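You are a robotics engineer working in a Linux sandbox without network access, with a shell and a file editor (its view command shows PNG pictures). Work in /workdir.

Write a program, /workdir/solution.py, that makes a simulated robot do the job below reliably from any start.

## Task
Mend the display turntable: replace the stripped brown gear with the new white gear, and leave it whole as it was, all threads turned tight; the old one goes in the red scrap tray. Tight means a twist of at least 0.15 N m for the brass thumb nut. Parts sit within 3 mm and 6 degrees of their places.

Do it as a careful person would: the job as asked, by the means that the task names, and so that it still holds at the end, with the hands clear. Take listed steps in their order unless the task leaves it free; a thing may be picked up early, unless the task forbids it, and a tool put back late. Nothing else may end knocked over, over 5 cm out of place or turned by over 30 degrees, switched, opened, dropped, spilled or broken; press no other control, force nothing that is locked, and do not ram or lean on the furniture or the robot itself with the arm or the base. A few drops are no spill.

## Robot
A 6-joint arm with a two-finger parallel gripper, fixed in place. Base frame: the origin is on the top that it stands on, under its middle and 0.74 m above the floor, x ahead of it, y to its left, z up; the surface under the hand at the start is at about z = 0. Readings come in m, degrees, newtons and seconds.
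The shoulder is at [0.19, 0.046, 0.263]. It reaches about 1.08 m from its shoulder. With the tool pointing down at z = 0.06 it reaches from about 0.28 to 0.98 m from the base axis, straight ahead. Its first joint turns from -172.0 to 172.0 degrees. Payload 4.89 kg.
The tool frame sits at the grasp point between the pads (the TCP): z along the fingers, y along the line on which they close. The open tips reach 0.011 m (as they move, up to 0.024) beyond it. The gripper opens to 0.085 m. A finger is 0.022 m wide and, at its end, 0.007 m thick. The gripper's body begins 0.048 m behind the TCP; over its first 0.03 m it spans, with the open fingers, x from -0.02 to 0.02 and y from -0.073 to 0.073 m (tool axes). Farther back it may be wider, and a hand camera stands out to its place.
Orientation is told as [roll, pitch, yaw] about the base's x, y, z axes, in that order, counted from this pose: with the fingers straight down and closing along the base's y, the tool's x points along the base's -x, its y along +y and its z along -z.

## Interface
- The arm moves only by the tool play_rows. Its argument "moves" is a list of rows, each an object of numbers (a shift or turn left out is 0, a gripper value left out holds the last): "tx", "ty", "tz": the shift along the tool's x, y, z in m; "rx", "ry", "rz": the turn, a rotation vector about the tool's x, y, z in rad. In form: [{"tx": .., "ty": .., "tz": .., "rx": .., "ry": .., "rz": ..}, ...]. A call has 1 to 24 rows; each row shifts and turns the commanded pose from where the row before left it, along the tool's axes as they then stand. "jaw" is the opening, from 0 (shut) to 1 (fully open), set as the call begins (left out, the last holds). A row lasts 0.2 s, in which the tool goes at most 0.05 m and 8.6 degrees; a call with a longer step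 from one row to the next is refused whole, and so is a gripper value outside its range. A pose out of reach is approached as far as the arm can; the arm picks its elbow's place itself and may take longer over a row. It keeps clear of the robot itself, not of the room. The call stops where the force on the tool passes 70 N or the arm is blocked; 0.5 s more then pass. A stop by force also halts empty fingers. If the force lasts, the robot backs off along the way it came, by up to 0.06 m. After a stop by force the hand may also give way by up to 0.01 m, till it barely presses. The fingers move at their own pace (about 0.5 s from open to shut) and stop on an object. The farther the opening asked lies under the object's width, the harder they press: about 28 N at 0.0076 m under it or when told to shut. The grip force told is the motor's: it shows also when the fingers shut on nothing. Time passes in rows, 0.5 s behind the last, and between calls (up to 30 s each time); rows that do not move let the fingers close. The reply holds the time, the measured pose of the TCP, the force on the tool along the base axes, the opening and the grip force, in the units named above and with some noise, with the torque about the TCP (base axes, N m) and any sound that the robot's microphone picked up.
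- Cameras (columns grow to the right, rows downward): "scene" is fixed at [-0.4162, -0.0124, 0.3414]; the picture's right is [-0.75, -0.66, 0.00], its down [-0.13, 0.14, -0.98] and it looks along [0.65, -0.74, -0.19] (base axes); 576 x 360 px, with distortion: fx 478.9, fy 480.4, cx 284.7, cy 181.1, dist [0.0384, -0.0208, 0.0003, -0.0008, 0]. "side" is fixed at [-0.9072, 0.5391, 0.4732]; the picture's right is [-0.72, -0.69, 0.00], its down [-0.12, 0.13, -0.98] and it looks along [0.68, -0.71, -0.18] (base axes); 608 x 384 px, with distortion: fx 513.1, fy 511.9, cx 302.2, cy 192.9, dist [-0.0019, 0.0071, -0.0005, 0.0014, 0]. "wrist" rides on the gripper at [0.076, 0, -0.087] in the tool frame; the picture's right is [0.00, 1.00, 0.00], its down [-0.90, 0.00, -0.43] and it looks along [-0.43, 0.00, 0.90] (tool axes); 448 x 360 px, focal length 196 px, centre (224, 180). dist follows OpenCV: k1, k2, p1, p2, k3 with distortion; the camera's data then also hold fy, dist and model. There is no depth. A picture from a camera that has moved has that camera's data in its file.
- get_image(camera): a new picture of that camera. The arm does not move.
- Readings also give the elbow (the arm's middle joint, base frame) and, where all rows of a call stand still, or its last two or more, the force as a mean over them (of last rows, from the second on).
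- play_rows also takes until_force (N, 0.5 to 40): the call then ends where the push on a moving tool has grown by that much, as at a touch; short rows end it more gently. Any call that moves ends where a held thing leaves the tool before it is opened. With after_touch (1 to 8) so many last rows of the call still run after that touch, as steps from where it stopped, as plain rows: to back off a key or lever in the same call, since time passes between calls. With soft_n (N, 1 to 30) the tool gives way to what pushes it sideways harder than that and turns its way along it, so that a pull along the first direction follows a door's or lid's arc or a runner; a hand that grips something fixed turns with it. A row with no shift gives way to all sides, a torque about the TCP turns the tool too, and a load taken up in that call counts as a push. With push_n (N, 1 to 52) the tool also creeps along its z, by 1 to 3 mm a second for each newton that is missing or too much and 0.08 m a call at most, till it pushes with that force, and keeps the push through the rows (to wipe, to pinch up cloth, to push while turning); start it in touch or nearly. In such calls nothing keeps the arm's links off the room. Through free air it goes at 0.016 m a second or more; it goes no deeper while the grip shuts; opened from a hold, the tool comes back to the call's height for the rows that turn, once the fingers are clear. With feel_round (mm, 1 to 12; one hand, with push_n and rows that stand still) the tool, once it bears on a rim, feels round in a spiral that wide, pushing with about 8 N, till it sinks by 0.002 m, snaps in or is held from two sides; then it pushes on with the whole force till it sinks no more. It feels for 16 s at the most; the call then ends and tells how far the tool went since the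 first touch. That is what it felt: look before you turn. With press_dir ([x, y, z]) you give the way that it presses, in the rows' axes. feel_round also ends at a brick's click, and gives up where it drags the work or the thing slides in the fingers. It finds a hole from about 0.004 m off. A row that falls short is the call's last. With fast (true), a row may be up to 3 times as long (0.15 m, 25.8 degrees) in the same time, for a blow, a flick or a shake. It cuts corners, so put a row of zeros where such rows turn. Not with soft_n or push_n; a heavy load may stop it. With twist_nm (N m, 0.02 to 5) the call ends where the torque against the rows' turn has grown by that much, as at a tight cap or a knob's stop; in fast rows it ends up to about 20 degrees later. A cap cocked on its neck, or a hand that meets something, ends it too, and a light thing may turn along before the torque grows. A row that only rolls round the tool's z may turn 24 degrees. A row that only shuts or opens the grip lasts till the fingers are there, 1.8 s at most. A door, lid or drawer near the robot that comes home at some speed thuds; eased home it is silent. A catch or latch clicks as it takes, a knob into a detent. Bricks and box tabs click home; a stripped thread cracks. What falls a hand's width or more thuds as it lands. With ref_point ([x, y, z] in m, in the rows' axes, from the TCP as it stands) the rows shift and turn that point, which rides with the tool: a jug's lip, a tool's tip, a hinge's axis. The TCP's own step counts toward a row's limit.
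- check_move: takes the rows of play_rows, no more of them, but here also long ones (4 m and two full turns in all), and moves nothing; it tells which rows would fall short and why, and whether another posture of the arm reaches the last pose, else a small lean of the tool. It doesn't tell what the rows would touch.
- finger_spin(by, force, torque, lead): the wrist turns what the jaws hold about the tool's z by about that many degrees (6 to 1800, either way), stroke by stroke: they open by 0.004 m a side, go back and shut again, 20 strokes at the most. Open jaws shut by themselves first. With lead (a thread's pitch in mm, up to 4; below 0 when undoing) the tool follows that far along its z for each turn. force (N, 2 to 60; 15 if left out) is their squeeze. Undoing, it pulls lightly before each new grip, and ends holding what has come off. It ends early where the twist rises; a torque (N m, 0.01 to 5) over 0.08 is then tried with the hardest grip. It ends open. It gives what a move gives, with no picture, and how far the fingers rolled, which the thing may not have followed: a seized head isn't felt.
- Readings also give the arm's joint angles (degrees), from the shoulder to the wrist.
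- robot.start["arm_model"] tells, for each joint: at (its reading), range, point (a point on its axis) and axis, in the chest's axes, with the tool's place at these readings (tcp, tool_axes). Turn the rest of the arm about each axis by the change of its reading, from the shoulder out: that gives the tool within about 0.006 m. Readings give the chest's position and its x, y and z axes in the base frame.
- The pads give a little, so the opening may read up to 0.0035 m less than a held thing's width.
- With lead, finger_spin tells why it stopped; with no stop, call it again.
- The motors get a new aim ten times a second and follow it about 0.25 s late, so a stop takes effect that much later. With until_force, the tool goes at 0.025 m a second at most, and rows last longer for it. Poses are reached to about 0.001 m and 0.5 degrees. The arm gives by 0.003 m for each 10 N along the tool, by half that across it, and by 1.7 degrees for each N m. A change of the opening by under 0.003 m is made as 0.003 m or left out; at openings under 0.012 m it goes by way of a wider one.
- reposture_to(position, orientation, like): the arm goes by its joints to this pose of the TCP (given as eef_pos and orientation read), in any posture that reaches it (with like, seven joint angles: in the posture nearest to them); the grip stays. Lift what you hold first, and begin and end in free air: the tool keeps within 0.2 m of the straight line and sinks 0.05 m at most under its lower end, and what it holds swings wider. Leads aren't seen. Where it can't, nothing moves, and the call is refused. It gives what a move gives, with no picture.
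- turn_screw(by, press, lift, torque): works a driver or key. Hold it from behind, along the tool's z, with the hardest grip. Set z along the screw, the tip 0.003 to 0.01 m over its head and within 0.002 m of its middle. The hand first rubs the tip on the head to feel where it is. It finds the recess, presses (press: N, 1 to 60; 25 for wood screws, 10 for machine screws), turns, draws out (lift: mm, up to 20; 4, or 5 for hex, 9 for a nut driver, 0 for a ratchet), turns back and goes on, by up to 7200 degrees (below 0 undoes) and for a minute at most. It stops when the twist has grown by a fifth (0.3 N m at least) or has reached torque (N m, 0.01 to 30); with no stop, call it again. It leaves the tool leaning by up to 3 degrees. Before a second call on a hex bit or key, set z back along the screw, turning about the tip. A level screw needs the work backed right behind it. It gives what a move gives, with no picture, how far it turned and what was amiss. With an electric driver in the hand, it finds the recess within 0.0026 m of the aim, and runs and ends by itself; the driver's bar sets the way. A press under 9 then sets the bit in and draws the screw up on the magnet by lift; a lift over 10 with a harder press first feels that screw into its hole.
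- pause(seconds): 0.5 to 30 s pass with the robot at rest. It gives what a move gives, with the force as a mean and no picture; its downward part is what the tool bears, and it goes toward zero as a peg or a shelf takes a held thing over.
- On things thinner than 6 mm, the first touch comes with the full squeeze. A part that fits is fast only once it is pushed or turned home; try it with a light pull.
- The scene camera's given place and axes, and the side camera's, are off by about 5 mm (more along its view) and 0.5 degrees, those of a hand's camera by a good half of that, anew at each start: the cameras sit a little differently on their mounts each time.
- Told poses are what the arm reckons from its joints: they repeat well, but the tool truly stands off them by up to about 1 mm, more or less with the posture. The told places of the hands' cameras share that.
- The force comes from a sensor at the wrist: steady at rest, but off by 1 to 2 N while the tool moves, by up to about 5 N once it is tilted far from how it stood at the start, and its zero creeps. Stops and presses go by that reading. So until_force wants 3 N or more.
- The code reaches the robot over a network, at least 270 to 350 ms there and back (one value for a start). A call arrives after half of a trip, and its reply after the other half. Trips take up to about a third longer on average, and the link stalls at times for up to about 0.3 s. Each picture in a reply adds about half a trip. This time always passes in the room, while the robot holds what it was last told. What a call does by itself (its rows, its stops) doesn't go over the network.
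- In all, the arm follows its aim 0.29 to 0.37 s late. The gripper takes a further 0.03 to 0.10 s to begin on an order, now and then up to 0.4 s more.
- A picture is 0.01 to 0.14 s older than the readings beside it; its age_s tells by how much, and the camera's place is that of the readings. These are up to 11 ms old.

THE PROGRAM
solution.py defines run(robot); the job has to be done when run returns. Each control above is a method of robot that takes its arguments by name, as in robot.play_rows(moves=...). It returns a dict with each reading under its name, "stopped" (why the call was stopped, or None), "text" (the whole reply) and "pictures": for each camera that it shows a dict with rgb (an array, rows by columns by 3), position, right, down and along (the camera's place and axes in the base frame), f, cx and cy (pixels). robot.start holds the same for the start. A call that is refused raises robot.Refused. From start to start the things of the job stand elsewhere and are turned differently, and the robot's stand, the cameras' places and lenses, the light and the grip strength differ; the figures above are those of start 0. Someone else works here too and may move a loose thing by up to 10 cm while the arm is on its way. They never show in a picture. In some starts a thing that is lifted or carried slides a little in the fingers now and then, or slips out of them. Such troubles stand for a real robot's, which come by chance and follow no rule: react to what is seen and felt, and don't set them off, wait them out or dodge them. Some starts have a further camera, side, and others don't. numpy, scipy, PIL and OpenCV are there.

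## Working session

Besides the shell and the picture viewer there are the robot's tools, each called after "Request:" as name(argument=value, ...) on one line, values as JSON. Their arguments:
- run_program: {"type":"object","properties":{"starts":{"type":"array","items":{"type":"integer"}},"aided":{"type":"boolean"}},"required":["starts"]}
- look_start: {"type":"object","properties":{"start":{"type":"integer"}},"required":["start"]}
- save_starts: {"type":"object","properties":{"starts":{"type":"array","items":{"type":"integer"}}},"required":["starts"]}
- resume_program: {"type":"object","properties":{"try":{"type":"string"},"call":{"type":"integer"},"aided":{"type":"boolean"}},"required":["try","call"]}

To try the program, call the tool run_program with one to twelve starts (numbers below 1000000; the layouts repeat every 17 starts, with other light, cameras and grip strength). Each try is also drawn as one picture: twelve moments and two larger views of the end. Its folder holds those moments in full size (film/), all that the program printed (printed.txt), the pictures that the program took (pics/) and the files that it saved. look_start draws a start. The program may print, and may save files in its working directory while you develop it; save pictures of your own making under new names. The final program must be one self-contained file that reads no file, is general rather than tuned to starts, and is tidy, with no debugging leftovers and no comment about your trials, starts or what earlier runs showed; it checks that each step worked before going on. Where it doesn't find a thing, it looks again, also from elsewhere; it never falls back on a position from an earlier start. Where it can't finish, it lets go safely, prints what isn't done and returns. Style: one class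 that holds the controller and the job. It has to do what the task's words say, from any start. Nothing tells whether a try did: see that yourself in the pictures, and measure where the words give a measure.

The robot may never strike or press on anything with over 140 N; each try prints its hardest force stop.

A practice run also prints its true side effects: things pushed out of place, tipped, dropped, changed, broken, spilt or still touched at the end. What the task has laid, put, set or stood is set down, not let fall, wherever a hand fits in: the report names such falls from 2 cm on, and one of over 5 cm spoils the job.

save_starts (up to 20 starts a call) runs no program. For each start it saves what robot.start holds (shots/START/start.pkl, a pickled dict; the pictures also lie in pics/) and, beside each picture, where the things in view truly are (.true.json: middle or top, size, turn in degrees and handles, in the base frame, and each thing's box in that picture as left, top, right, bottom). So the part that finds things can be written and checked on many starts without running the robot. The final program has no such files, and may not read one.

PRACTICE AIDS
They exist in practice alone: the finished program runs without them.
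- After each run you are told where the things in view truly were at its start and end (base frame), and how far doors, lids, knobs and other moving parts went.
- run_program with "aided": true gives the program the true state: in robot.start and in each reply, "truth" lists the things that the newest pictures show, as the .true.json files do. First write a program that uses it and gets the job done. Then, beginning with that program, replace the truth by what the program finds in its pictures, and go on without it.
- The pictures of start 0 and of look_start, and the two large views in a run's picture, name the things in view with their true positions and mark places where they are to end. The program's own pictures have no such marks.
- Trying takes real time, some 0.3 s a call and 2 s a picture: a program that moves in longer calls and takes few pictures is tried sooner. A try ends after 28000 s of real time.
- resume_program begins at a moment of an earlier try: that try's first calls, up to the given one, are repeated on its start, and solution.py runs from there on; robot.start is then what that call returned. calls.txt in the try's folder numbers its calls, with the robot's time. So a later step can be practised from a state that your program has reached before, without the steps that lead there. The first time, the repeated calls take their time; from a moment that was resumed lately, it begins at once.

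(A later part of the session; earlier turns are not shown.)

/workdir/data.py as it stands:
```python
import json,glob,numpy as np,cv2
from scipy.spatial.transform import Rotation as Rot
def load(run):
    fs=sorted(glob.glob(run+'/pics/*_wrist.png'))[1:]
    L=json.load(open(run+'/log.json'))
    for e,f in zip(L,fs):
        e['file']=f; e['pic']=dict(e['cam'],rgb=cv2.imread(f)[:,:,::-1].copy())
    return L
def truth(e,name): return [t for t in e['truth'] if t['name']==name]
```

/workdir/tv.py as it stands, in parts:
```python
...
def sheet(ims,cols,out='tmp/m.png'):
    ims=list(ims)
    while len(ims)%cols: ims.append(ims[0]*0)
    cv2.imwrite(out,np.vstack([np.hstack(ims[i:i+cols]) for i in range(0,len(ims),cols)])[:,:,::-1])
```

Request:
run_program(starts=[9,10,11,12,13,14,15,16,17,18,19,20], aided=true)

```text
start 9: the program ran to its end; ended at 274 s after 133 calls; force stops 0; side effects: none; picture: runs/016_start9/film.png
truly, at the start (base frame, m): turntable base middle [0.257, -0.559, 0.054], turned -76.0 degrees; large blue gear middle [0.253, -0.543, 0.053], turned -76.0 degrees; new white gear middle [0.302, -0.275, 0.014], turned -86.0 degrees; red gear bridge middle [0.257, -0.559, 0.061], turned -76.0 degrees; turntable platter middle [0.253, -0.543, 0.087], turned -76.0 degrees; brass thumb nut middle [0.239, -0.487, 0.066], turned -76.0 degrees; brass thumb nut middle [0.275, -0.631, 0.066], turned -76.0 degrees; white spindle cap middle [0.253, -0.543, 0.106], turned -76.0 degrees; stripped brown gear middle [0.267, -0.592, 0.039], turned -76.0 degrees; red scrap tray top [0.319, -0.791, 0.004], turned -98.0 degrees
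truly, at the end (base frame, m): turntable base middle [0.256, -0.558, 0.054], turned -75.0 degrees; large blue gear middle [0.252, -0.542, 0.053], turned -75.0 degrees; new white gear middle [0.302, -0.275, 0.014], turned -86.0 degrees; red gear bridge middle [0.256, -0.558, 0.061], turned -75.0 degrees; turntable platter middle [0.095, -0.684, 0.009], turned -77.0 degrees; brass thumb nut middle [0.02, -0.595, 0.007], turned -66.0 degrees; brass thumb nut middle [0.274, -0.63, 0.066], turned -75.0 degrees; white spindle cap middle [0.08, -0.565, 0.009], turned -77.0 degrees; stripped brown gear middle [0.266, -0.591, 0.039], turned -75.0 degrees; red scrap tray top [0.319, -0.791, 0.004], turned -98.0 degrees; blue spares tray middle [0.302, -0.275, 0.006], turned -86.0 degrees; turntable leaflet middle [0.538, -0.522, 0.133], turned -100.0 degrees; red scrap tray middle [0.319, -0.791, 0.011], turned -98.0 degrees
t=266 take_off far nut !!! the arm did not get to [ 0.248 -0.486  0.155]: out of reach
Trouble: the arm did not get to [ 0.248 -0.486  0.155]: out of reach.
t=269 take_off far nut !!! the arm did not get to [ 0.248 -0.486  0.155]: out of reach
Trouble: the arm did not get to [ 0.248 -0.486  0.155]: out of reach.
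t=271 take_off far nut !!! the arm did not get to [ 0.248 -0.486  0.155]: out of reach
Trouble: the arm did not get to [ 0.248 -0.486  0.155]: out of reach.
t=274 take_off far nut !!! the arm did not get to [ 0.248 -0.486  0.155]: out of reach
Trouble: the arm did not get to [ 0.248 -0.486  0.155]: out of reach.
Traceback (most recent call last):
  File "solution.py", line 831, in run
    try: m.run(); print('finished t=%.0f'%m.reply['t'])
         ~~~~~^^
  File "solution.py", line 774, in run
    self.attempt(self.take_off, name)
    ~~~~~~~~~~~~^^^^^^^^^^^^^^^^^^^^^
  File "solution.py", line 769, in attempt
    raise RuntimeError("gave up")
RuntimeError: gave up

start 10: the program ran to its end; ended at 1174 s after 501 calls; force stops 0; side effects: tt nut0 is still touched; picture: runs/016_start10/film.png
truly, at the start (base frame, m): turntable base middle [0.15, -0.575, 0.054], turned -69.0 degrees; large blue gear middle [0.145, -0.56, 0.053], turned -69.0 degrees; new white gear middle [0.295, -0.365, 0.014], turned 95.0 degrees; red gear bridge middle [0.15, -0.575, 0.061], turned -69.0 degrees; turntable platter middle [0.145, -0.56, 0.087], turned -69.0 degrees; brass thumb nut middle [0.124, -0.506, 0.066], turned -69.0 degrees; brass thumb nut middle [0.177, -0.644, 0.066], turned -69.0 degrees; white spindle cap middle [0.145, -0.56, 0.106], turned -69.0 degrees; stripped brown gear middle [0.164, -0.607, 0.039], turned -69.0 degrees; red scrap tray top [0.338, -0.857, 0.004], turned -118.0 degrees; blue spares tray middle [0.268, -0.349, 0.006], turned -81.0 degrees; blue t-shirt middle [0.287, -0.092, 0.046], its own corners (two of the hem, then the upper outer ends) [[0.293, -0.065, 0.046], [0.195, -0.104, 0.001], [0.272, -0.066, 0.001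], [0.353, -0.207, 0.001]], the middle of its top edge [0.277, -0.123, 0.008], 12% lying open; turntable leaflet middle [0.557, -0.596, 0.133], turned -86.0 degrees
truly, at the end (base frame, m): turntable base middle [0.15, -0.574, 0.054], turned -70.0 degrees; large blue gear middle [0.144, -0.559, 0.053], turned -72.0 degrees; new white gear middle [0.161, -0.607, 0.039], turned -167.0 degrees; red gear bridge middle [0.149, -0.575, 0.061], turned -70.0 degrees; turntable platter middle [-0.01, -0.655, 0.009], turned -69.0 degrees; brass thumb nut middle [0.179, -0.649, 0.084], turned -179.0 degrees; brass thumb nut middle [0.175, -0.644, 0.07], turned 9.0 degrees; white spindle cap middle [0.305, -0.506, 0.009], turned -71.0 degrees; stripped brown gear middle [0.339, -0.857, 0.014], turned -112.0 degrees; red scrap tray top [0.338, -0.857, 0.004], turned -118.0 degrees; red scrap tray middle [0.338, -0.857, 0.011], turned -118.0 degrees; blue spares tray middle [0.268, -0.349, 0.006], turned -81.0 degrees; turntable leaflet middle [0.557, -0.596, 0.133], turned -86.0 degrees
t=34  !!! the views of the turntable do not agree
Trouble: the views of the turntable do not agree.
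t=68  !!! the views of the turntable do not agree
Trouble: the views of the turntable do not agree.
t=540 take_off far nut !!! the far nut slipped out of the fingers
Trouble: the far nut slipped out of the fingers.
t=565 take_off far nut !!! the fingers missed the far nut
Trouble: the fingers missed the far nut.
t=618 take_off bridge !!! the bridge is stuck
Trouble: the bridge is stuck.
t=861 put_on far nut !!! the far nut does not go on
Trouble: the far nut does not go on.
t=958 put_on far nut !!! the far nut does not go on
Trouble: the far nut does not go on.
t=1077 put_on far nut !!! the far nut does not go on
Trouble: the far nut does not go on.
t=1174 put_on far nut !!! the far nut does not go on
Trouble: the far nut does not go on.
Traceback (most recent call last):
  File "solution.py", line 831, in run
    try: m.run(); print('finished t=%.0f'%m.reply['t'])
         ~~~~~^^
  File "solution.py", line 776, in run
    self.attempt(self.put_on, name)
    ~~~~~~~~~~~~^^^^^^^^^^^^^^^^^^^
  File "solution.py", line 769, in attempt
    raise RuntimeError("gave up")
RuntimeError: gave up

start 11: the program ran to its end; ended at 1278 s after 562 calls; force stops 0; side effects: none; picture: runs/016_start11/film.png
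truly, at the start (base frame, m): turntable base middle [0.308, -0.476, 0.054], turned -82.0 degrees; large blue gear middle [0.306, -0.46, 0.053], turned -82.0 degrees; new white gear middle [0.301, -0.21, 0.014], turned -56.0 degrees; red gear bridge middle [0.308, -0.476, 0.061], turned -82.0 degrees; turntable platter middle [0.306, -0.46, 0.087], turned -82.0 degrees; brass thumb nut middle [0.319, -0.549, 0.066], turned -82.0 degrees; white spindle cap middle [0.306, -0.46, 0.106], turned -82.0 degrees; stripped brown gear middle [0.315, -0.51, 0.039], turned -82.0 degrees; red scrap tray top [0.278, -0.752, 0.004], turned -105.0 degrees
truly, at the end (base frame, m): turntable base middle [0.305, -0.474, 0.054], turned -82.0 degrees; large blue gear middle [0.303, -0.459, 0.053], turned -83.0 degrees; new white gear middle [0.31, -0.509, 0.039], turned -38.0 degrees; red gear bridge middle [0.306, -0.474, 0.061], turned -82.0 degrees; turntable platter middle [0.303, -0.459, 0.087], turned -82.0 degrees; brass thumb nut middle [0.294, -0.401, 0.066], turned -108.0 degrees; brass thumb nut middle [0.316, -0.548, 0.066], turned -101.0 degrees; white spindle cap middle [0.303, -0.459, 0.106], turned -82.0 degrees; stripped brown gear middle [0.277, -0.751, 0.014], turned -25.0 degrees; red scrap tray top [0.278, -0.752, 0.004], turned -105.0 degrees; turntable leaflet middle [0.526, -0.456, 0.133], turned -88.0 degrees; blue spares tray middle [0.3, -0.188, 0.006], turned -113.0 degrees; red scrap tray middle [0.278, -0.752, 0.011], turned -105.0 degrees
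t=550 put_on white gear !!! the fingers met something over the white gear
Trouble: the fingers met something over the white gear.
t=579 put_on white gear !!! the white gear is not where it was
Trouble: the white gear is not where it was.
t=603 put_on white gear !!! the white gear is not where it was
Trouble: the white gear is not where it was.
t=1201 put_on platter !!! the platter slipped out of the fingers
Trouble: the platter slipped out of the fingers.
finished t=1278

start 12: the program ran to its end; ended at 1168 s after 502 calls; force stops 0; side effects: none; picture: runs/016_start12/film.png
truly, at the start (base frame, m): turntable base middle [0.331, -0.676, 0.054], turned -61.0 degrees; large blue gear middle [0.323, -0.662, 0.053], turned -61.0 degrees; new white gear middle [0.298, -0.373, 0.014], turned -111.0 degrees; red gear bridge middle [0.331, -0.676, 0.061], turned -61.0 degrees; turntable platter middle [0.323, -0.662, 0.087], turned -61.0 degrees; brass thumb nut middle [0.295, -0.611, 0.066], turned -61.0 degrees; brass thumb nut middle [0.367, -0.74, 0.066], turned -61.0 degrees; white spindle cap middle [0.323, -0.662, 0.106], turned -61.0 degrees; stripped brown gear middle [0.349, -0.705, 0.039], turned -61.0 degrees; red scrap tray top [0.279, -0.921, 0.004], turned -91.0 degrees; blue spares tray middle [0.329, -0.384, 0.006], turned -64.0 degrees; blue t-shirt middle [0.287, -0.092, 0.046], its own corners (two of the hem, then the upper outer ends) [[0.293, -0.065, 0.046], [0.195, -0.104, 0.001], [0.272, -0.066, 0.001], [0.353, -0.207, 0.001]], the middle of its top edge [0.277, -0.123, 0.008], 12% lying open; turntable leaflet middle [0.571, -0.686, 0.133], turned -90.0 degrees
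truly, at the end (base frame, m): turntable base middle [0.333, -0.674, 0.054], turned -62.0 degrees; large blue gear middle [0.325, -0.66, 0.053], turned -61.0 degrees; new white gear middle [0.349, -0.704, 0.039], turned -104.0 degrees; red gear bridge middle [0.333, -0.675, 0.061], turned -62.0 degrees; turntable platter middle [0.325, -0.66, 0.087], turned -62.0 degrees; brass thumb nut middle [0.368, -0.739, 0.066], turned -57.0 degrees; brass thumb nut middle [0.297, -0.609, 0.066], turned -71.0 degrees; white spindle cap middle [0.325, -0.66, 0.106], turned -62.0 degrees; stripped brown gear middle [0.281, -0.897, 0.014], turned -89.0 degrees; red scrap tray top [0.279, -0.921, 0.004], turned -91.0 degrees; turntable leaflet middle [0.571, -0.686, 0.133], turned -90.0 degrees; red scrap tray middle [0.279, -0.921, 0.011], turned -91.0 degrees; blue spares tray middle [0.329, -0.384, 0.006], turned -64.0 degrees
t=522 put_on white gear !!! the white gear is not where it was
Trouble: the white gear is not where it was.
t=535 put_on white gear !!! the white gear is not where it was
Trouble: the white gear is not where it was.
t=555 put_on white gear !!! the white gear is not where it was
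Trouble: the white gear is not where it was.
finished t=1168

start 13: the program ran to its end; ended at 1253 s after 563 calls; force stops 0; side effects: none; picture: runs/016_start13/film.png
truly, at the start (base frame, m): turntable base middle [0.652, 0.206, 0.054], turned 42.0 degrees; large blue gear middle [0.64, 0.195, 0.053], turned 42.0 degrees; new white gear middle [0.351, 0.353, 0.014], turned 142.0 degrees; red gear bridge middle [0.652, 0.206, 0.061], turned 42.0 degrees; turntable platter middle [0.64, 0.195, 0.087], turned 42.0 degrees; brass thumb nut middle [0.597, 0.157, 0.066], turned 42.0 degrees; brass thumb nut middle [0.707, 0.255, 0.066], turned 42.0 degrees; white spindle cap middle [0.64, 0.195, 0.106], turned 42.0 degrees; stripped brown gear middle [0.677, 0.23, 0.039], turned 42.0 degrees; red scrap tray top [0.873, 0.302, 0.004], turned -12.0 degrees
truly, at the end (base frame, m): turntable base middle [0.652, 0.208, 0.054], turned 41.0 degrees; large blue gear middle [0.639, 0.197, 0.053], turned 41.0 degrees; new white gear middle [0.677, 0.231, 0.039], turned -139.0 degrees; red gear bridge middle [0.651, 0.208, 0.061], turned 41.0 degrees; turntable platter middle [0.639, 0.198, 0.087], turned 41.0 degrees; brass thumb nut middle [0.596, 0.16, 0.066], turned 46.0 degrees; brass thumb nut middle [0.707, 0.257, 0.066], turned 24.0 degrees; white spindle cap middle [0.639, 0.198, 0.106], turned 42.0 degrees; stripped brown gear middle [0.873, 0.301, 0.014], turned 78.0 degrees; red scrap tray top [0.873, 0.302, 0.004], turned -12.0 degrees; red scrap tray middle [0.873, 0.302, 0.011], turned -12.0 degrees; turntable leaflet middle [0.544, 0.519, 0.133], turned 1.0 degrees; blue spares tray middle [0.342, 0.315, 0.006], turned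 27.0 degrees
t=78  !!! the turntable was not found
Trouble: the turntable was not found.
t=629 put_on white gear !!! the white gear is not where it was
Trouble: the white gear is not where it was.
t=639 put_on white gear !!! the white gear is not where it was
Trouble: the white gear is not where it was.
t=650 put_on white gear !!! the white gear is not where it was
Trouble: the white gear is not where it was.
t=1205 put_on cap !!! the fingers missed the cap
Trouble: the fingers missed the cap.
finished t=1253

start 14: the program ran to its end; ended at 320 s after 157 calls; force stops 1, the hardest at 88 N; side effects: none; picture: runs/016_start14/film.png
truly, at the start (base frame, m): turntable base middle [0.193, -0.631, 0.054], turned -86.0 degrees; large blue gear middle [0.192, -0.615, 0.053], turned -86.0 degrees; new white gear middle [0.357, -0.44, 0.014], turned 122.0 degrees; red gear bridge middle [0.193, -0.631, 0.061], turned -86.0 degrees; turntable platter middle [0.192, -0.615, 0.087], turned -86.0 degrees; brass thumb nut middle [0.188, -0.557, 0.066], turned -86.0 degrees; brass thumb nut middle [0.198, -0.705, 0.066], turned -86.0 degrees; white spindle cap middle [0.192, -0.615, 0.106], turned -86.0 degrees; stripped brown gear middle [0.197, -0.665, 0.039], turned -86.0 degrees; red scrap tray top [0.268, -0.869, 0.004], turned -75.0 degrees; blue t-shirt middle [0.287, -0.092, 0.046], its own corners (two of the hem, then the upper outer ends) [[0.293, -0.065, 0.046], [0.195, -0.104, 0.001], [0.272, -0.067, 0.001], [0.353, -0.208, 0.001]], the middle of its top edge [0.277, -0.123, 0.008], 12% lying open; blue spares tray middle [0.339, -0.434, 0.006], turned -96.0 degrees; turntable leaflet middle [0.53, -0.587, 0.133], turned -89.0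 degrees
truly, at the end (base frame, m): turntable base middle [0.188, -0.628, 0.054], turned -84.0 degrees; large blue gear middle [0.186, -0.612, 0.053], turned -84.0 degrees; new white gear middle [0.357, -0.44, 0.014], turned 122.0 degrees; red gear bridge middle [0.188, -0.628, 0.061], turned -84.0 degrees; turntable platter middle [0.351, -0.684, 0.009], turned -86.0 degrees; brass thumb nut middle [0.18, -0.554, 0.066], turned -84.0 degrees; brass thumb nut middle [0.196, -0.702, 0.066], turned -84.0 degrees; white spindle cap middle [0.02, -0.579, 0.009], turned -88.0 degrees; stripped brown gear middle [0.193, -0.662, 0.039], turned -84.0 degrees; red scrap tray top [0.268, -0.869, 0.004], turned -75.0 degrees; red scrap tray middle [0.268, -0.869, 0.011], turned -75.0 degrees; turntable leaflet middle [0.53, -0.587, 0.133], turned -89.0 degrees; blue spares tray middle [0.339, -0.434, 0.006], turned -96.0 degrees
t=25  !!! the arm did not get to [ 0.72 -0.26  0.37]: stopped in row 12: the force on the tool passed its limit at 88 N (the readings are from after the stop); the commanded pose is now the measured one
Trouble: the arm did not get to [ 0.72 -0.26  0.37]: stopped in row 12: the force on the tool passed its limit at 88 N (the readings are from after the stop); the commanded pose is now the measured one.
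t=117 take_off platter !!! the platter is stuck
Trouble: the platter is stuck.
t=179 take_off near nut !!! the turntable could not be measured
Trouble: the turntable could not be measured.
t=225 take_off near nut !!! the turntable could not be measured
Trouble: the turntable could not be measured.
t=272 take_off near nut !!! the turntable could not be measured
Trouble: the turntable could not be measured.
t=319 take_off near nut !!! the turntable could not be measured
Trouble: the turntable could not be measured.
Traceback (most recent call last):
  File "solution.py", line 831, in run
    try: m.run(); print('finished t=%.0f'%m.reply['t'])
         ~~~~~^^
  File "solution.py", line 774, in run
    self.attempt(self.take_off, name)
    ~~~~~~~~~~~~^^^^^^^^^^^^^^^^^^^^^
  File "solution.py", line 769, in attempt
    raise RuntimeError("gave up")
RuntimeError: gave up

start 15: the program ran to its end; ended at 1126 s after 509 calls; force stops 0; side effects: none; picture: runs/016_start15/film.png
truly, at the start (base frame, m): turntable base middle [0.209, -0.512, 0.054], turned -30.0 degrees; large blue gear middle [0.195, -0.504, 0.053], turned -30.0 degrees; new white gear middle [0.333, -0.217, 0.014], turned 133.0 degrees; red gear bridge middle [0.209, -0.512, 0.061], turned -30.0 degrees; turntable platter middle [0.195, -0.504, 0.087], turned -30.0 degrees; brass thumb nut middle [0.145, -0.474, 0.066], turned -30.0 degrees; brass thumb nut middle [0.273, -0.549, 0.066], turned -30.0 degrees; white spindle cap middle [0.195, -0.504, 0.106], turned -30.0 degrees; stripped brown gear middle [0.239, -0.528, 0.039], turned -30.0 degrees; red scrap tray top [0.27, -0.72, 0.004], turned -94.0 degrees; red scrap tray middle [0.27, -0.72, 0.011], turned -94.0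 degrees
truly, at the end (base frame, m): turntable base middle [0.211, -0.512, 0.054], turned -31.0 degrees; large blue gear middle [0.197, -0.503, 0.053], turned -30.0 degrees; new white gear middle [0.24, -0.529, 0.039], turned -134.0 degrees; red gear bridge middle [0.211, -0.512, 0.061], turned -31.0 degrees; turntable platter middle [0.198, -0.504, 0.087], turned -30.0 degrees; brass thumb nut middle [0.147, -0.474, 0.066], turned -31.0 degrees; brass thumb nut middle [0.275, -0.55, 0.066], turned -30.0 degrees; white spindle cap middle [0.197, -0.504, 0.106], turned -30.0 degrees; stripped brown gear middle [0.269, -0.721, 0.014], turned 5.0 degrees; red scrap tray top [0.27, -0.72, 0.004], turned -94.0 degrees; red scrap tray middle [0.27, -0.72, 0.011], turned -94.0 degrees; turntable leaflet middle [0.537, -0.527, 0.133], turned -80.0 degrees; blue spares tray middle [0.303, -0.194, 0.006], turned -113.0 degrees
t=529 put_on white gear !!! the fingers missed the white gear
Trouble: the fingers missed the white gear.
finished t=1125

start 16: the program ran to its end; ended at 421 s after 204 calls; force stops 0; side effects: none; picture: runs/016_start16/film.png
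truly, at the start (base frame, m): turntable base middle [0.308, -0.521, 0.054], turned -96.0 degrees; large blue gear middle [0.309, -0.505, 0.053], turned -96.0 degrees; new white gear middle [0.273, -0.26, 0.014], turned -126.0 degrees; red gear bridge middle [0.308, -0.521, 0.061], turned -96.0 degrees; turntable platter middle [0.309, -0.505, 0.087], turned -96.0 degrees; brass thumb nut middle [0.315, -0.447, 0.066], turned -96.0 degrees; brass thumb nut middle [0.3, -0.594, 0.066], turned -96.0 degrees; white spindle cap middle [0.309, -0.505, 0.106], turned -96.0 degrees; stripped brown gear middle [0.306, -0.555, 0.039], turned -96.0 degrees; red scrap tray top [0.341, -0.784, 0.004], turned -75.0 degrees; blue spares tray middle [0.295, -0.232, 0.006], turned -82.0 degrees
truly, at the end (base frame, m): turntable base middle [0.308, -0.52, 0.054], turned -96.0 degrees; large blue gear middle [0.31, -0.504, 0.053], turned -96.0 degrees; new white gear middle [0.273, -0.26, 0.014], turned -126.0 degrees; red gear bridge middle [0.308, -0.52, 0.061], turned -96.0 degrees; turntable platter middle [0.109, -0.608, 0.009], turned -96.0 degrees; brass thumb nut middle [0.316, -0.447, 0.072], turned -50.0 degrees; brass thumb nut middle [0.3, -0.594, 0.066], turned -96.0 degrees; white spindle cap middle [0.14, -0.489, 0.009], turned -97.0 degrees; red scrap tray top [0.341, -0.784, 0.004], turned -75.0 degrees; red scrap tray middle [0.341, -0.784, 0.011], turned -75.0 degrees
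t=34  !!! the views of the turntable do not agree
Trouble: the views of the turntable do not agree.
t=270 take_off near nut !!! the near nut slipped out of the fingers
Trouble: the near nut slipped out of the fingers.
t=316 take_off near nut !!! the near nut was not found
Trouble: the near nut was not found.
t=370 take_off near nut !!! the near nut was not found
Trouble: the near nut was not found.
t=420 take_off near nut !!! the near nut was not found
Trouble: the near nut was not found.
Traceback (most recent call last):
  File "solution.py", line 831, in run
    try: m.run(); print('finished t=%.0f'%m.reply['t'])
         ~~~~~^^
  File "solution.py", line 774, in run
    self.attempt(self.take_off, name)
    ~~~~~~~~~~~~^^^^^^^^^^^^^^^^^^^^^
  File "solution.py", line 769, in attempt
    raise RuntimeError("gave up")
RuntimeError: gave up

start 17: the program ran to its end; ended at 140 s after 71 calls; force stops 0; side effects: none; picture: runs/016_start17/film.png
truly, at the start (base frame, m): turntable base middle [0.161, -0.61, 0.054], turned -121.0 degrees; large blue gear middle [0.17, -0.596, 0.053], turned -121.0 degrees; new white gear middle [0.285, -0.42, 0.014], turned -150.0 degrees; red gear bridge middle [0.161, -0.61, 0.061], turned -121.0 degrees; turntable platter middle [0.17, -0.596, 0.087], turned -121.0 degrees; brass thumb nut middle [0.2, -0.547, 0.066], turned -121.0 degrees; brass thumb nut middle [0.123, -0.673, 0.066], turned -121.0 degrees; white spindle cap middle [0.17, -0.596, 0.106], turned -121.0 degrees; stripped brown gear middle [0.144, -0.64, 0.039], turned -121.0 degrees; red scrap tray top [0.311, -0.934, 0.004], turned -76.0 degrees; turntable leaflet middle [0.544, -0.662, 0.133], turned -85.0 degrees; blue spares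 tray middle [0.31, -0.391, 0.006], turned -66.0 degrees
truly, at the end (base frame, m): turntable base middle [0.161, -0.61, 0.054], turned -121.0 degrees; large blue gear middle [0.17, -0.596, 0.053], turned -121.0 degrees; new white gear middle [0.285, -0.42, 0.014], turned -150.0 degrees; red gear bridge middle [0.161, -0.61, 0.061], turned -121.0 degrees; turntable platter middle [0.17, -0.596, 0.087], turned -121.0 degrees; brass thumb nut middle [0.2, -0.547, 0.066], turned -121.0 degrees; brass thumb nut middle [0.123, -0.673, 0.066], turned -121.0 degrees; white spindle cap middle [0.17, -0.596, 0.106], turned -121.0 degrees; stripped brown gear middle [0.144, -0.64, 0.039], turned -121.0 degrees; red scrap tray top [0.311, -0.934, 0.004], turned -76.0 degrees; blue spares tray middle [0.31, -0.391, 0.006], turned -66.0 degrees; turntable leaflet middle [0.544, -0.662, 0.133], turned -85.0 degrees; red scrap tray middle [0.311, -0.934, 0.011], turned -76.0 degrees
t=22  !!! the turntable was not found
Trouble: the turntable was not found.
t=49  !!! the turntable was not found
Trouble: the turntable was not found.
t=88  !!! the views of the turntable do not agree
Trouble: the views of the turntable do not agree.
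t=139  !!! the views of the turntable do not agree
Trouble: the views of the turntable do not agree.
Traceback (most recent call last):
  File "solution.py", line 831, in run
    try: m.run(); print('finished t=%.0f'%m.reply['t'])
         ~~~~~^^
  File "solution.py", line 772, in run
    self.attempt(self.survey)
    ~~~~~~~~~~~~^^^^^^^^^^^^^
  File "solution.py", line 769, in attempt
    raise RuntimeError("gave up")
RuntimeError: gave up

start 18: the program ran to its end; ended at 599 s after 279 calls; force stops 0; side effects: none; picture: runs/016_start18/film.png
truly, at the start (base frame, m): turntable base middle [0.287, -0.618, 0.054], turned -132.0 degrees; large blue gear middle [0.297, -0.606, 0.053], turned -132.0 degrees; new white gear middle [0.311, -0.338, 0.014], turned -178.0 degrees; red gear bridge middle [0.287, -0.618, 0.061], turned -132.0 degrees; turntable platter middle [0.297, -0.606, 0.087], turned -132.0 degrees; brass thumb nut middle [0.336, -0.563, 0.066], turned -132.0 degrees; brass thumb nut middle [0.237, -0.673, 0.066], turned -132.0 degrees; white spindle cap middle [0.297, -0.606, 0.106], turned -132.0 degrees; stripped brown gear middle [0.265, -0.645, 0.039], turned -132.0 degrees; red scrap tray top [0.27, -0.87, 0.004], turned -85.0 degrees; red scrap tray middle [0.27, -0.87, 0.011], turned -85.0 degrees
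truly, at the end (base frame, m): turntable base middle [0.287, -0.617, 0.054], turned -131.0 degrees; large blue gear middle [0.297, -0.606, 0.053], turned -131.0 degrees; new white gear middle [0.311, -0.338, 0.014], turned -178.0 degrees; red gear bridge middle [0.005, -0.671, 0.01], turned -132.0 degrees; turntable platter middle [0.109, -0.746, 0.009], turned -132.0 degrees; brass thumb nut middle [0.139, -0.43, 0.007], turned -124.0 degrees; brass thumb nut middle [0.169, -0.372, 0.007], turned -124.0 degrees; white spindle cap middle [0.184, -0.476, 0.009], turned -132.0 degrees; stripped brown gear middle [0.271, -0.867, 0.014], turned -73.0 degrees; red scrap tray top [0.27, -0.87, 0.004], turned -85.0 degrees; blue spares tray middle [0.339, -0.364, 0.006], turned -90.0 degrees; blue t-shirt middle [0.287, -0.092, 0.046], its own corners (two of the hem, then the upper outer ends) [[0.293, -0.065, 0.046], [0.195, -0.104, 0.001], [0.272, -0.066, 0.001], [0.353, -0.207, 0.001]], the middle of its top edge [0.277, -0.123, 0.008], 12% lying open; turntable leaflet middle [0.521, -0.68, 0.133], turned -91.0 degrees
t=545 put_on white gear !!! the white gear is not where it was
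Trouble: the white gear is not where it was.
t=556 put_on white gear !!! the white gear is not where it was
Trouble: the white gear is not where it was.
t=577 put_on white gear !!! the white gear is not where it was
Trouble: the white gear is not where it was.
t=598 put_on white gear !!! the white gear is not where it was
Trouble: the white gear is not where it was.
Traceback (most recent call last):
  File "solution.py", line 831, in run
    try: m.run(); print('finished t=%.0f'%m.reply['t'])
         ~~~~~^^
  File "solution.py", line 776, in run
    self.attempt(self.put_on, name)
    ~~~~~~~~~~~~^^^^^^^^^^^^^^^^^^^
  File "solution.py", line 769, in attempt
    raise RuntimeError("gave up")
RuntimeError: gave up

start 19: the program ran to its end; ended at 1295 s after 550 calls; force stops 0; side effects: none; picture: runs/016_start19/film.png
truly, at the start (base frame, m): turntable base middle [0.294, -0.689, 0.054], turned -49.0 degrees; large blue gear middle [0.283, -0.677, 0.053], turned -49.0 degrees; new white gear middle [0.303, -0.389, 0.014], turned -37.0 degrees; red gear bridge middle [0.294, -0.689, 0.061], turned -49.0 degrees; turntable platter middle [0.283, -0.677, 0.087], turned -49.0 degrees; brass thumb nut middle [0.245, -0.634, 0.066], turned -49.0 degrees; brass thumb nut middle [0.342, -0.745, 0.066], turned -49.0 degrees; white spindle cap middle [0.283, -0.677, 0.106], turned -49.0 degrees; stripped brown gear middle [0.318, -0.714, 0.039], turned -49.0 degrees; red scrap tray top [0.343, -0.909, 0.004], turned -100.0 degrees; blue spares tray middle [0.331, -0.381, 0.006], turned -122.0 degrees; blue t-shirt middle [0.287, -0.092, 0.046], its own corners (two of the hem, then the upper outer ends) [[0.293, -0.065, 0.046], [0.195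, -0.104, 0.001], [0.272, -0.066, 0.001], [0.353, -0.207, 0.001]], the middle of its top edge [0.277, -0.123, 0.008], 12% lying open
truly, at the end (base frame, m): turntable base middle [0.296, -0.689, 0.054], turned -49.0 degrees; large blue gear middle [0.285, -0.677, 0.053], turned -48.0 degrees; new white gear middle [0.319, -0.715, 0.039], turned -32.0 degrees; red gear bridge middle [0.296, -0.69, 0.061], turned -49.0 degrees; turntable platter middle [0.14, -0.549, 0.009], turned -48.0 degrees; brass thumb nut middle [0.247, -0.634, 0.066], turned 177.0 degrees; brass thumb nut middle [0.345, -0.745, 0.066], turned -61.0 degrees; white spindle cap middle [0.155, -0.789, 0.009], turned -48.0 degrees; stripped brown gear middle [0.342, -0.888, 0.014], turned -10.0 degrees; red scrap tray top [0.343, -0.909, 0.004], turned -100.0 degrees
t=239 take_off near nut !!! the near nut slipped out of the fingers
Trouble: the near nut slipped out of the fingers.
t=1187 put_on near nut !!! the near nut does not get tight
Trouble: the near nut does not get tight.
t=1224 put_on near nut !!! the near nut was not found
Trouble: the near nut was not found.
t=1259 put_on near nut !!! the near nut was not found
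Trouble: the near nut was not found.
t=1294 put_on near nut !!! the near nut was not found
Trouble: the near nut was not found.
Traceback (most recent call last):
  File "solution.py", line 831, in run
    try: m.run(); print('finished t=%.0f'%m.reply['t'])
         ~~~~~^^
  File "solution.py", line 776, in run
    self.attempt(self.put_on, name)
    ~~~~~~~~~~~~^^^^^^^^^^^^^^^^^^^
  File "solution.py", line 769, in attempt
    raise RuntimeError("gave up")
RuntimeError: gave up

start 20: the program ran to its end; ended at 94 s after 52 calls; force stops 4, the hardest at 87 N; side effects: none; picture: runs/016_start20/film.png
truly, at the start (base frame, m): turntable base middle [0.163, -0.613, 0.054], turned -104.0 degrees; large blue gear middle [0.167, -0.597, 0.053], turned -104.0 degrees; new white gear middle [0.291, -0.392, 0.014], turned -102.0 degrees; red gear bridge middle [0.163, -0.613, 0.061], turned -104.0 degrees; turntable platter middle [0.167, -0.597, 0.087], turned -104.0 degrees; brass thumb nut middle [0.146, -0.685, 0.066], turned -104.0 degrees; white spindle cap middle [0.167, -0.597, 0.106], turned -104.0 degrees; stripped brown gear middle [0.157, -0.647, 0.039], turned -104.0 degrees; red scrap tray top [0.271, -0.904, 0.004], turned -103.0 degrees; blue t-shirt middle [0.287, -0.092, 0.046], its own corners (two of the hem, then the upper outer ends) [[0.293, -0.065, 0.046], [0.195, -0.104, 0.001], [0.272, -0.067, 0.001], [0.353, -0.208, 0.001]], the middle of its top edge [0.277, -0.123, 0.008], 12% lying open
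truly, at the end (base frame, m): turntable base middle [0.163, -0.613, 0.054], turned -104.0 degrees; large blue gear middle [0.167, -0.597, 0.053], turned -104.0 degrees; new white gear middle [0.291, -0.392, 0.014], turned -102.0 degrees; red gear bridge middle [0.163, -0.613, 0.061], turned -104.0 degrees; turntable platter middle [0.167, -0.597, 0.087], turned -104.0 degrees; brass thumb nut middle [0.146, -0.685, 0.066], turned -104.0 degrees; white spindle cap middle [0.167, -0.597, 0.106], turned -104.0 degrees; stripped brown gear middle [0.157, -0.647, 0.039], turned -104.0 degrees; red scrap tray top [0.271, -0.904, 0.004], turned -103.0 degrees
t=24  !!! the arm did not get to [ 0.849 -0.027  0.37 ]: stopped in row 4: the force on the tool passed its limit at 70 N (the readings are from after the stop); the commanded pose is now the measured one
Trouble: the arm did not get to [ 0.849 -0.027  0.37 ]: stopped in row 4: the force on the tool passed its limit at 70 N (the readings are from after the stop); the commanded pose is now the measured one.
t=39  !!! the arm did not get to [ 0.648 -0.027  0.37 ]: stopped in row 8: the force on the tool passed its limit at 71 N (the readings are from after the stop); the commanded pose is now the measured one
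Trouble: the arm did not get to [ 0.648 -0.027  0.37 ]: stopped in row 8: the force on the tool passed its limit at 71 N (the readings are from after the stop); the commanded pose is now the measured one.
t=66  !!! the arm did not get to [ 0.891 -0.015  0.37 ]: stopped in row 3: the force on the tool passed its limit at 87 N (the readings are from after the stop); the commanded pose is now the measured one
Trouble: the arm did not get to [ 0.891 -0.015  0.37 ]: stopped in row 3: the force on the tool passed its limit at 87 N (the readings are from after the stop); the commanded pose is now the measured one.
t=94  !!! the arm did not get to [ 0.893 -0.02   0.37 ]: stopped in row 3: the force on the tool passed its limit at 87 N (the readings are from after the stop); the commanded pose is now the measured one
Trouble: the arm did not get to [ 0.893 -0.02   0.37 ]: stopped in row 3: the force on the tool passed its limit at 87 N (the readings are from after the stop); the commanded pose is now the measured one.
Traceback (most recent call last):
  File "solution.py", line 831, in run
    try: m.run(); print('finished t=%.0f'%m.reply['t'])
         ~~~~~^^
  File "solution.py", line 772, in run
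    self.attempt(self.survey)
    ~~~~~~~~~~~~^^^^^^^^^^^^^
  File "solution.py", line 769, in attempt
    raise RuntimeError("gave up")
RuntimeError: gave up
```

```bash
cd /workdir && for s in 20 14 17 13 10 16; do echo == $s; awk '$1<36' runs/016_start$s/trace.txt | grep -v "^ *[0-9.]* *\. \|> spots\|> recog" | cut -c1-170 | sed 's/array//g; s/  */ /g' | head -22; done
```

```text
== 20
 0.0 > survey
 5.4 look #0 lookout/lookouts/survey
 5.4 = []
 9.3 look #1 lookout/lookouts/survey
 9.3 = []
 13.2 look #2 lookout/lookouts/survey
 13.2 = [(([ 0.083, -0.18 , 0.078, 0. ]), 0.31), (([ 0.118, -0.065, 0.078, 0. ]), 0.25)]
 13.2 fit 3 [ 94.3 -167.9 78. 0. ] d [11.4 11.8 0. 0. ] q 0.09 
 13.2 fit 3 [119.8 -62.3 78. 0. ] d [1.9 2.4 0. 0. ] q 0.19 
 18.1 look #3 lookout/lookouts/survey
 18.1 = []
 21.9 look #4 lookout/lookouts/survey
 21.9 = []
 24.4 !!! the arm did not get to [ 0.849 -0.027 0.37 ]: stopped in row 4: the force on the tool passed its limit at 70 N (the readings are from after the stop); the 
 24.4 > recover
 25.8 > survey
 32.3 look #5 lookout/lookouts/survey
 32.3 = []
== 14
 0.0 > survey
 4.8 look #0 lookout/lookouts/survey
 4.8 = [(([ 0.168, -0.146, 0.078, 0. ]), 0.21)]
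 4.8 fit 3 [ 168.6 -151.6 78. 0. ] d [ 0.8 -6. 0. 0. ] q 0.11 
 8.8 look #1 lookout/lookouts/survey
 8.8 = [(([ 0.226, -0.602, 0.078, 0. ]), 0.37)]
 8.8 fit 3 [ 227.8 -604.9 78. 0. ] d [ 1.8 -3. 0. 0. ] q 0.16 
 12.6 look #2 lookout/lookouts/survey
 12.6 = [(([ 0.108, -0.156, 0.078, 0. ]), 0.33), (([ 0.128, -0.091, 0.078, 0. ]), 0.2)]
 12.6 fit 3 [ 118.6 -154.4 78. 0. ] d [10.2 1.5 0. 0. ] q 0.10 
 12.6 fit 3 [ 126.4 -100. 78. 0. ] d [-2. -9. 0. 0.] q 0.04 
 17.5 look #3 lookout/lookouts/survey
 17.5 = []
 21.2 look #4 lookout/lookouts/survey
 21.2 = [(([ 0.124, -0.164, 0.078, 0. ]), 0.29)]
 21.2 fit 3 [ 131.4 -155.1 78. 0. ] d [7.2 8.5 0. 0. ] q 0.17 
 25.2 !!! the arm did not get to [ 0.72 -0.26 0.37]: stopped in row 12: the force on the tool passed its limit at 88 N (the readings are from after the stop); the co
 25.2 > recover
 26.9 > survey
 32.1 look #5 lookout/lookouts/survey
 32.1 = []
 35.9 look #6 lookout/lookouts/survey
== 17
 0.0 > survey
 4.5 look #0 lookout/lookouts/survey
 4.5 = [(([ 0.486, -0.729, 0.078, 0. ]), 0.26), (([ 0.471, -0.509, 0.078, 0. ]), 0.25), (([ 0.821, -0.564, 0.078, 0. ]), 0.24)]
 4.5 fit 3 [ 480.8 -725.9 78. 0. ] d [-4.9 3.6 0. 0. ] q 0.19 
 4.5 fit 3 [ 461.8 -515.3 78. 0. ] d [-8.9 -5.9 0. 0. ] q 0.19 
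 4.5 fit 3 [ 827.2 -571.4 78. 0. ] d [ 6.5 -6.9 0. 0. ] q 0.09 
 8.5 look #1 lookout/lookouts/survey
 8.5 = [(([ 0.18 , -0.594, 0.078, 0. ]), 0.79), (([ 0.7 , -0.469, 0.078, 0. ]), 0.4)]
 8.5 fit 3 [ 180.1 -596.3 78. 0. ] d [ 0.5 -2.2 0. 0. ] q 0.51 
 8.5 fit 31 [ 173.3 -608.7 0. 238.3] d [ 5.3 -1.9 0. 17.3] q 0.58 
 8.5 fit 31 [ 173.3 -608.7 0. 238.3] d [ 3.7 -0.3 0. 9.3] q 0.58 
 8.5 fit 31 [ 173.3 -608.7 0. 238.3] d [1.9 1. 0. 1.3] q 0.58 
 8.5 fit 31 [ 173.3 -608.7 0. 238.3] d [-0. 2.1 0. -6.7] q 0.58 
 8.5 fit 31 [ 173.3 -608.7 0. 238.3] d [ -2.1 2.9 0. -14.7] q 0.58 
 8.5 fit 3 [ 700.7 -463.5 78. 0. ] d [1.2 5.6 0. 0. ] q 0.14 
 13.0 look #2 lookout/lookouts/survey
 13.0 = [(([ 0.115, -0.168, 0.078, 0. ]), 0.35), (([ 0.695, -0.548, 0.078, 0. ]), 0.26)]
 13.0 fit 3 [ 135.4 -171.7 78. 0. ] d [20.6 -4.2 0. 0. ] q 0.15 
 13.0 fit 3 [ 694.6 -545. 78. 0. ] d [-0.2 2.5 0. 0. ] q 0.06 
 18.1 look #3 lookout/lookouts/survey
 18.1 = [(([ 0.606, -0.546, 0.078, 0. ]), 0.25), (([ 0.486, -0.536, 0.078, 0. ]), 0.21), (([ 0.486, -0.731, 0.078, 0. ]), 0.2)]
 18.1 fit 3 [ 591.9 -550.6 78. 0. ] d [-14.3 -4.1 0. 0. ] q 0.21 
== 13
 0.0 > survey
 5.6 look #0 lookout/lookouts/survey
 5.6 = [(([ 0.405, -0.184, 0.078, 0. ]), 0.28), (([ 0.75 , -0.239, 0.078, 0. ]), 0.28), (([ 0.64 , -0.284, 0.078, 0. ]), 0.23)]
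 5.6 fit 3 [ 395. -189.6 78. 0. ] d [-9.7 -5.6 0. 0. ] q 0.10 
 5.6 fit 3 [ 755.1 -235.7 78. 0. ] d [5.4 3.3 0. 0. ] q 0.09 
 5.6 fit 3 [ 639.7 -284. 78. 0. ] d [0. 0. 0. 0.] q 0.00 
 9.6 look #1 lookout/lookouts/survey
 9.6 = [(([0.649, 0.16 , 0.078, 0. ]), 0.48), (([ 0.644, -0.405, 0.078, 0. ]), 0.45), (([ 0.739, -0.165, 0.078, 0. ]), 0.26), (([ 0.4
 9.6 fit 3 [646.4 157.6 78. 0. ] d [-2.3 -2.4 0. 0. ] q 0.21 
 9.6 fit 3 [ 637.3 -416.9 78. 0. ] d [ -6.4 -11.9 0. 0. ] q 0.17 
 9.6 fit 3 [ 742.5 -174.4 78. 0. ] d [ 3.7 -9.4 0. 0. ] q 0.16 
 9.6 fit 3 [ 436.1 -513.7 78. 0. ] d [2.3 6.3 0. 0. ] q 0.07 
 13.7 look #2 lookout/lookouts/survey
 13.7 = [(([ 0.709, -0.389, 0.078, 0. ]), 0.41), (([ 0.109, -0.174, 0.078, 0. ]), 0.32), (([ 0.804, -0.164, 0.078, 0. ]), 0.26), (([
 13.7 fit 3 [ 707.1 -403.2 78. 0. ] d [ -2.1 -14.1 0. 0. ] q 0.16 
 13.7 fit 3 [ 106.3 -164.9 78. 0. ] d [-3. 9.3 0. 0. ] q 0.19 
 13.7 fit 3 [ 809.4 -173.5 78. 0. ] d [ 5.2 -9.3 0. 0. ] q 0.11 
 13.7 fit 3 [ 704.2 -209.2 78. 0. ] d [0. 0. 0. 0.] q 0.00 
 18.7 look #3 lookout/lookouts/survey
 18.7 = [(([0.645, 0.203, 0.078, 0. ]), 0.81), (([ 0.635, -0.442, 0.078, 0. ]), 0.43), (([ 0.73 , -0.207, 0.078, 0. ]), 0.23), (([ 0.6
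 18.7 fit 3 [644.1 203.4 78. 0. ] d [-1.1 0.5 0. 0. ] q 0.95 
 18.7 fit 31 [657.4 212.2 0. 33.8] d [-1.1 1.8 0. 7.8] q 0.56 
== 10
 0.0 > survey
 5.0 look #0 lookout/lookouts/survey
 5.0 = [(([ 0.112, -0.153, 0.078, 0. ]), 0.5), (([ 0.672, -0.393, 0.078, 0. ]), 0.34), (([ 0.497, -0.658, 0.078, 0. ]), 0.33), (([ 
 5.0 fit 3 [ 116.9 -160. 78. 0. ] d [ 4.8 -6.8 0. 0. ] q 0.12 
 5.0 fit 3 [ 679.2 -389.6 78. 0. ] d [7.1 3.6 0. 0. ] q 0.06 
 5.0 fit 3 [ 493.9 -668.5 78. 0. ] d [ -3.3 -10.4 0. 0. ] q 0.36 
 5.0 fit 3 [ 504.5 -483.8 78. 0. ] d [ 7.4 -5.7 0. 0. ] q 0.15 
 9.2 look #1 lookout/lookouts/survey
 9.2 = [(([ 0.145, -0.567, 0.078, 0. ]), 0.76), (([ 0.675, -0.387, 0.078, 0. ]), 0.46), (([ 0.55 , -0.412, 0.078, 0. ]), 0.24)]
 9.2 fit 3 [ 143.6 -563.9 78. 0. ] d [-1. 3.3 0. 0. ] q 0.96 
 9.2 fit 31 [ 146. -579.7 0. 278.5] d [1. 0.2 0. 3.5] q 0.58 
 9.2 fit 31 [ 149.6 -578.5 0. 291.1] d [2.4 1.1 0. 8.1] q 0.90 
 9.2 fit 31 [ 149.6 -578.5 0. 291.1] d [0.3 0.4 0. 0.1] q 0.90 
 9.2 fit 31 [ 149.6 -578.5 0. 291.1] d [-1.7 -0.5 0. -7.9] q 0.90 
 9.2 fit 31 [ 152.8 -576.9 0. 305.4] d [-0.4 -0.2 0. -1.6] q 0.52 
 9.2 = [ 1.496000e-01 -5.785000e-01 0.000000e+00 2.911454e+02]
 13.2 look #2 lookout/survey/attempt
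 17.1 look #3 lookout/survey/attempt
 21.1 look #4 lookout/survey/attempt
 21.1 = [(([ 0.138, -0.564, 0.078, 0. ]), 0.58), (([ 0.003, -0.144, 0.078, 0. ]), 0.29), (([-0.137, -0.079, 0.078, 0. ]), 0.24)]
 21.1 fit 3 [ 143.6 -559.5 78. 0. ] d [6. 4.7 0. 0. ] q 1.00 
 21.1 fit 31 [ 146.2 -575.3 0. 279.7] d [1.3 0.1 0. 4.7] q 0.58 
== 16
 0.0 > survey
 4.2 look #0 lookout/lookouts/survey
 4.2 = [(([ 0.119, -0.147, 0.078, 0. ]), 0.36), (([ 0.004, -0.152, 0.078, 0. ]), 0.23), (([ 0.134, -0.092, 0.078, 0. ]), 0.22), (([
 4.2 fit 3 [ 102.2 -161.8 78. 0. ] d [-16.6 -15.1 0. 0. ] q 0.12 
 4.2 fit 3 [ 5.9 -159.3 78. 0. ] d [ 2.1 -7.6 0. 0. ] q 0.09 
 4.2 fit 3 [ 143.7 -100. 78. 0. ] d [ 9.9 -8.3 0. 0. ] q 0.08 
 4.2 fit 3 [ 221. -546. 78. 0.] d [7.2 5.6 0. 0. ] q 0.15 
 8.3 look #1 lookout/lookouts/survey
 8.3 = [(([ 0.32 , -0.506, 0.078, 0. ]), 0.78), (([-0.26 , -0.506, 0.078, 0. ]), 0.48), (([ 0.45 , -0.571, 0.078, 0. ]), 0.36)]
 8.3 fit 3 [ 317.4 -507.3 78. 0. ] d [-2.2 -1.2 0. 0. ] q 0.69 
 8.3 fit 31 [ 312.6 -522.5 0. 252.7] d [ 1.2 -0.4 0. 4.7] q 0.41 
 8.3 fit 31 [ 315.4 -522.8 0. 263.6] d [ 1.9 -0. 0. 7.6] q 0.64 
 8.3 fit 31 [ 315.4 -522.8 0. 263.6] d [-0.3 0.4 0. -0.4] q 0.64 
 8.3 fit 31 [ 315.4 -522.8 0. 263.6] d [-2.5 0.4 0. -8.4] q 0.64 
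 8.3 fit 31 [ 320.7 -522.3 0. 278.2] d [ 0.5 0.7 0. -1.8] q 0.46 
 8.3 = [ 0.3154 -0.5228 0. 263.584 ]
 13.4 look #2 lookout/survey/attempt
 17.3 look #3 lookout/survey/attempt
 21.2 look #4 lookout/survey/attempt
 21.2 = [(([ 0.309, -0.508, 0.078, 0. ]), 0.64), (([ 0.099, -0.153, 0.078, 0. ]), 0.38), (([ 0.474, -0.593, 0.078, 0. ]), 0.32)]
 21.2 fit 3 [ 311.4 -506.6 78. 0. ] d [2. 1.3 0. 0. ] q 0.97 
 21.2 fit 31 [ 310. -523. 0. 264.1] d [-0.3 -0.4 0. -1.9] q 0.76 
```

```bash
cd /workdir && cat > t4.py <<'EOF'
from tv import *
import sys
ims=[]
for a in sys.argv[1:]:
    r,idx=a.split(':'); L=load('runs/'+r.replace('s','_start'))
    for i in idx.split(','):
        im=L[int(i)]['pic']['rgb'].copy(); cv2.putText(im,a.split(':')[0]+'#'+i,(5,350),0,.7,(255,255,0),2); ims.append(im)
sheet(ims,4 if len(ims)>6 else 3)
EOF
python3 t4.py 016s20:0,1 016s14:0,1 016s17:0,1 016s13:0,1
```

```text
(no output)
```

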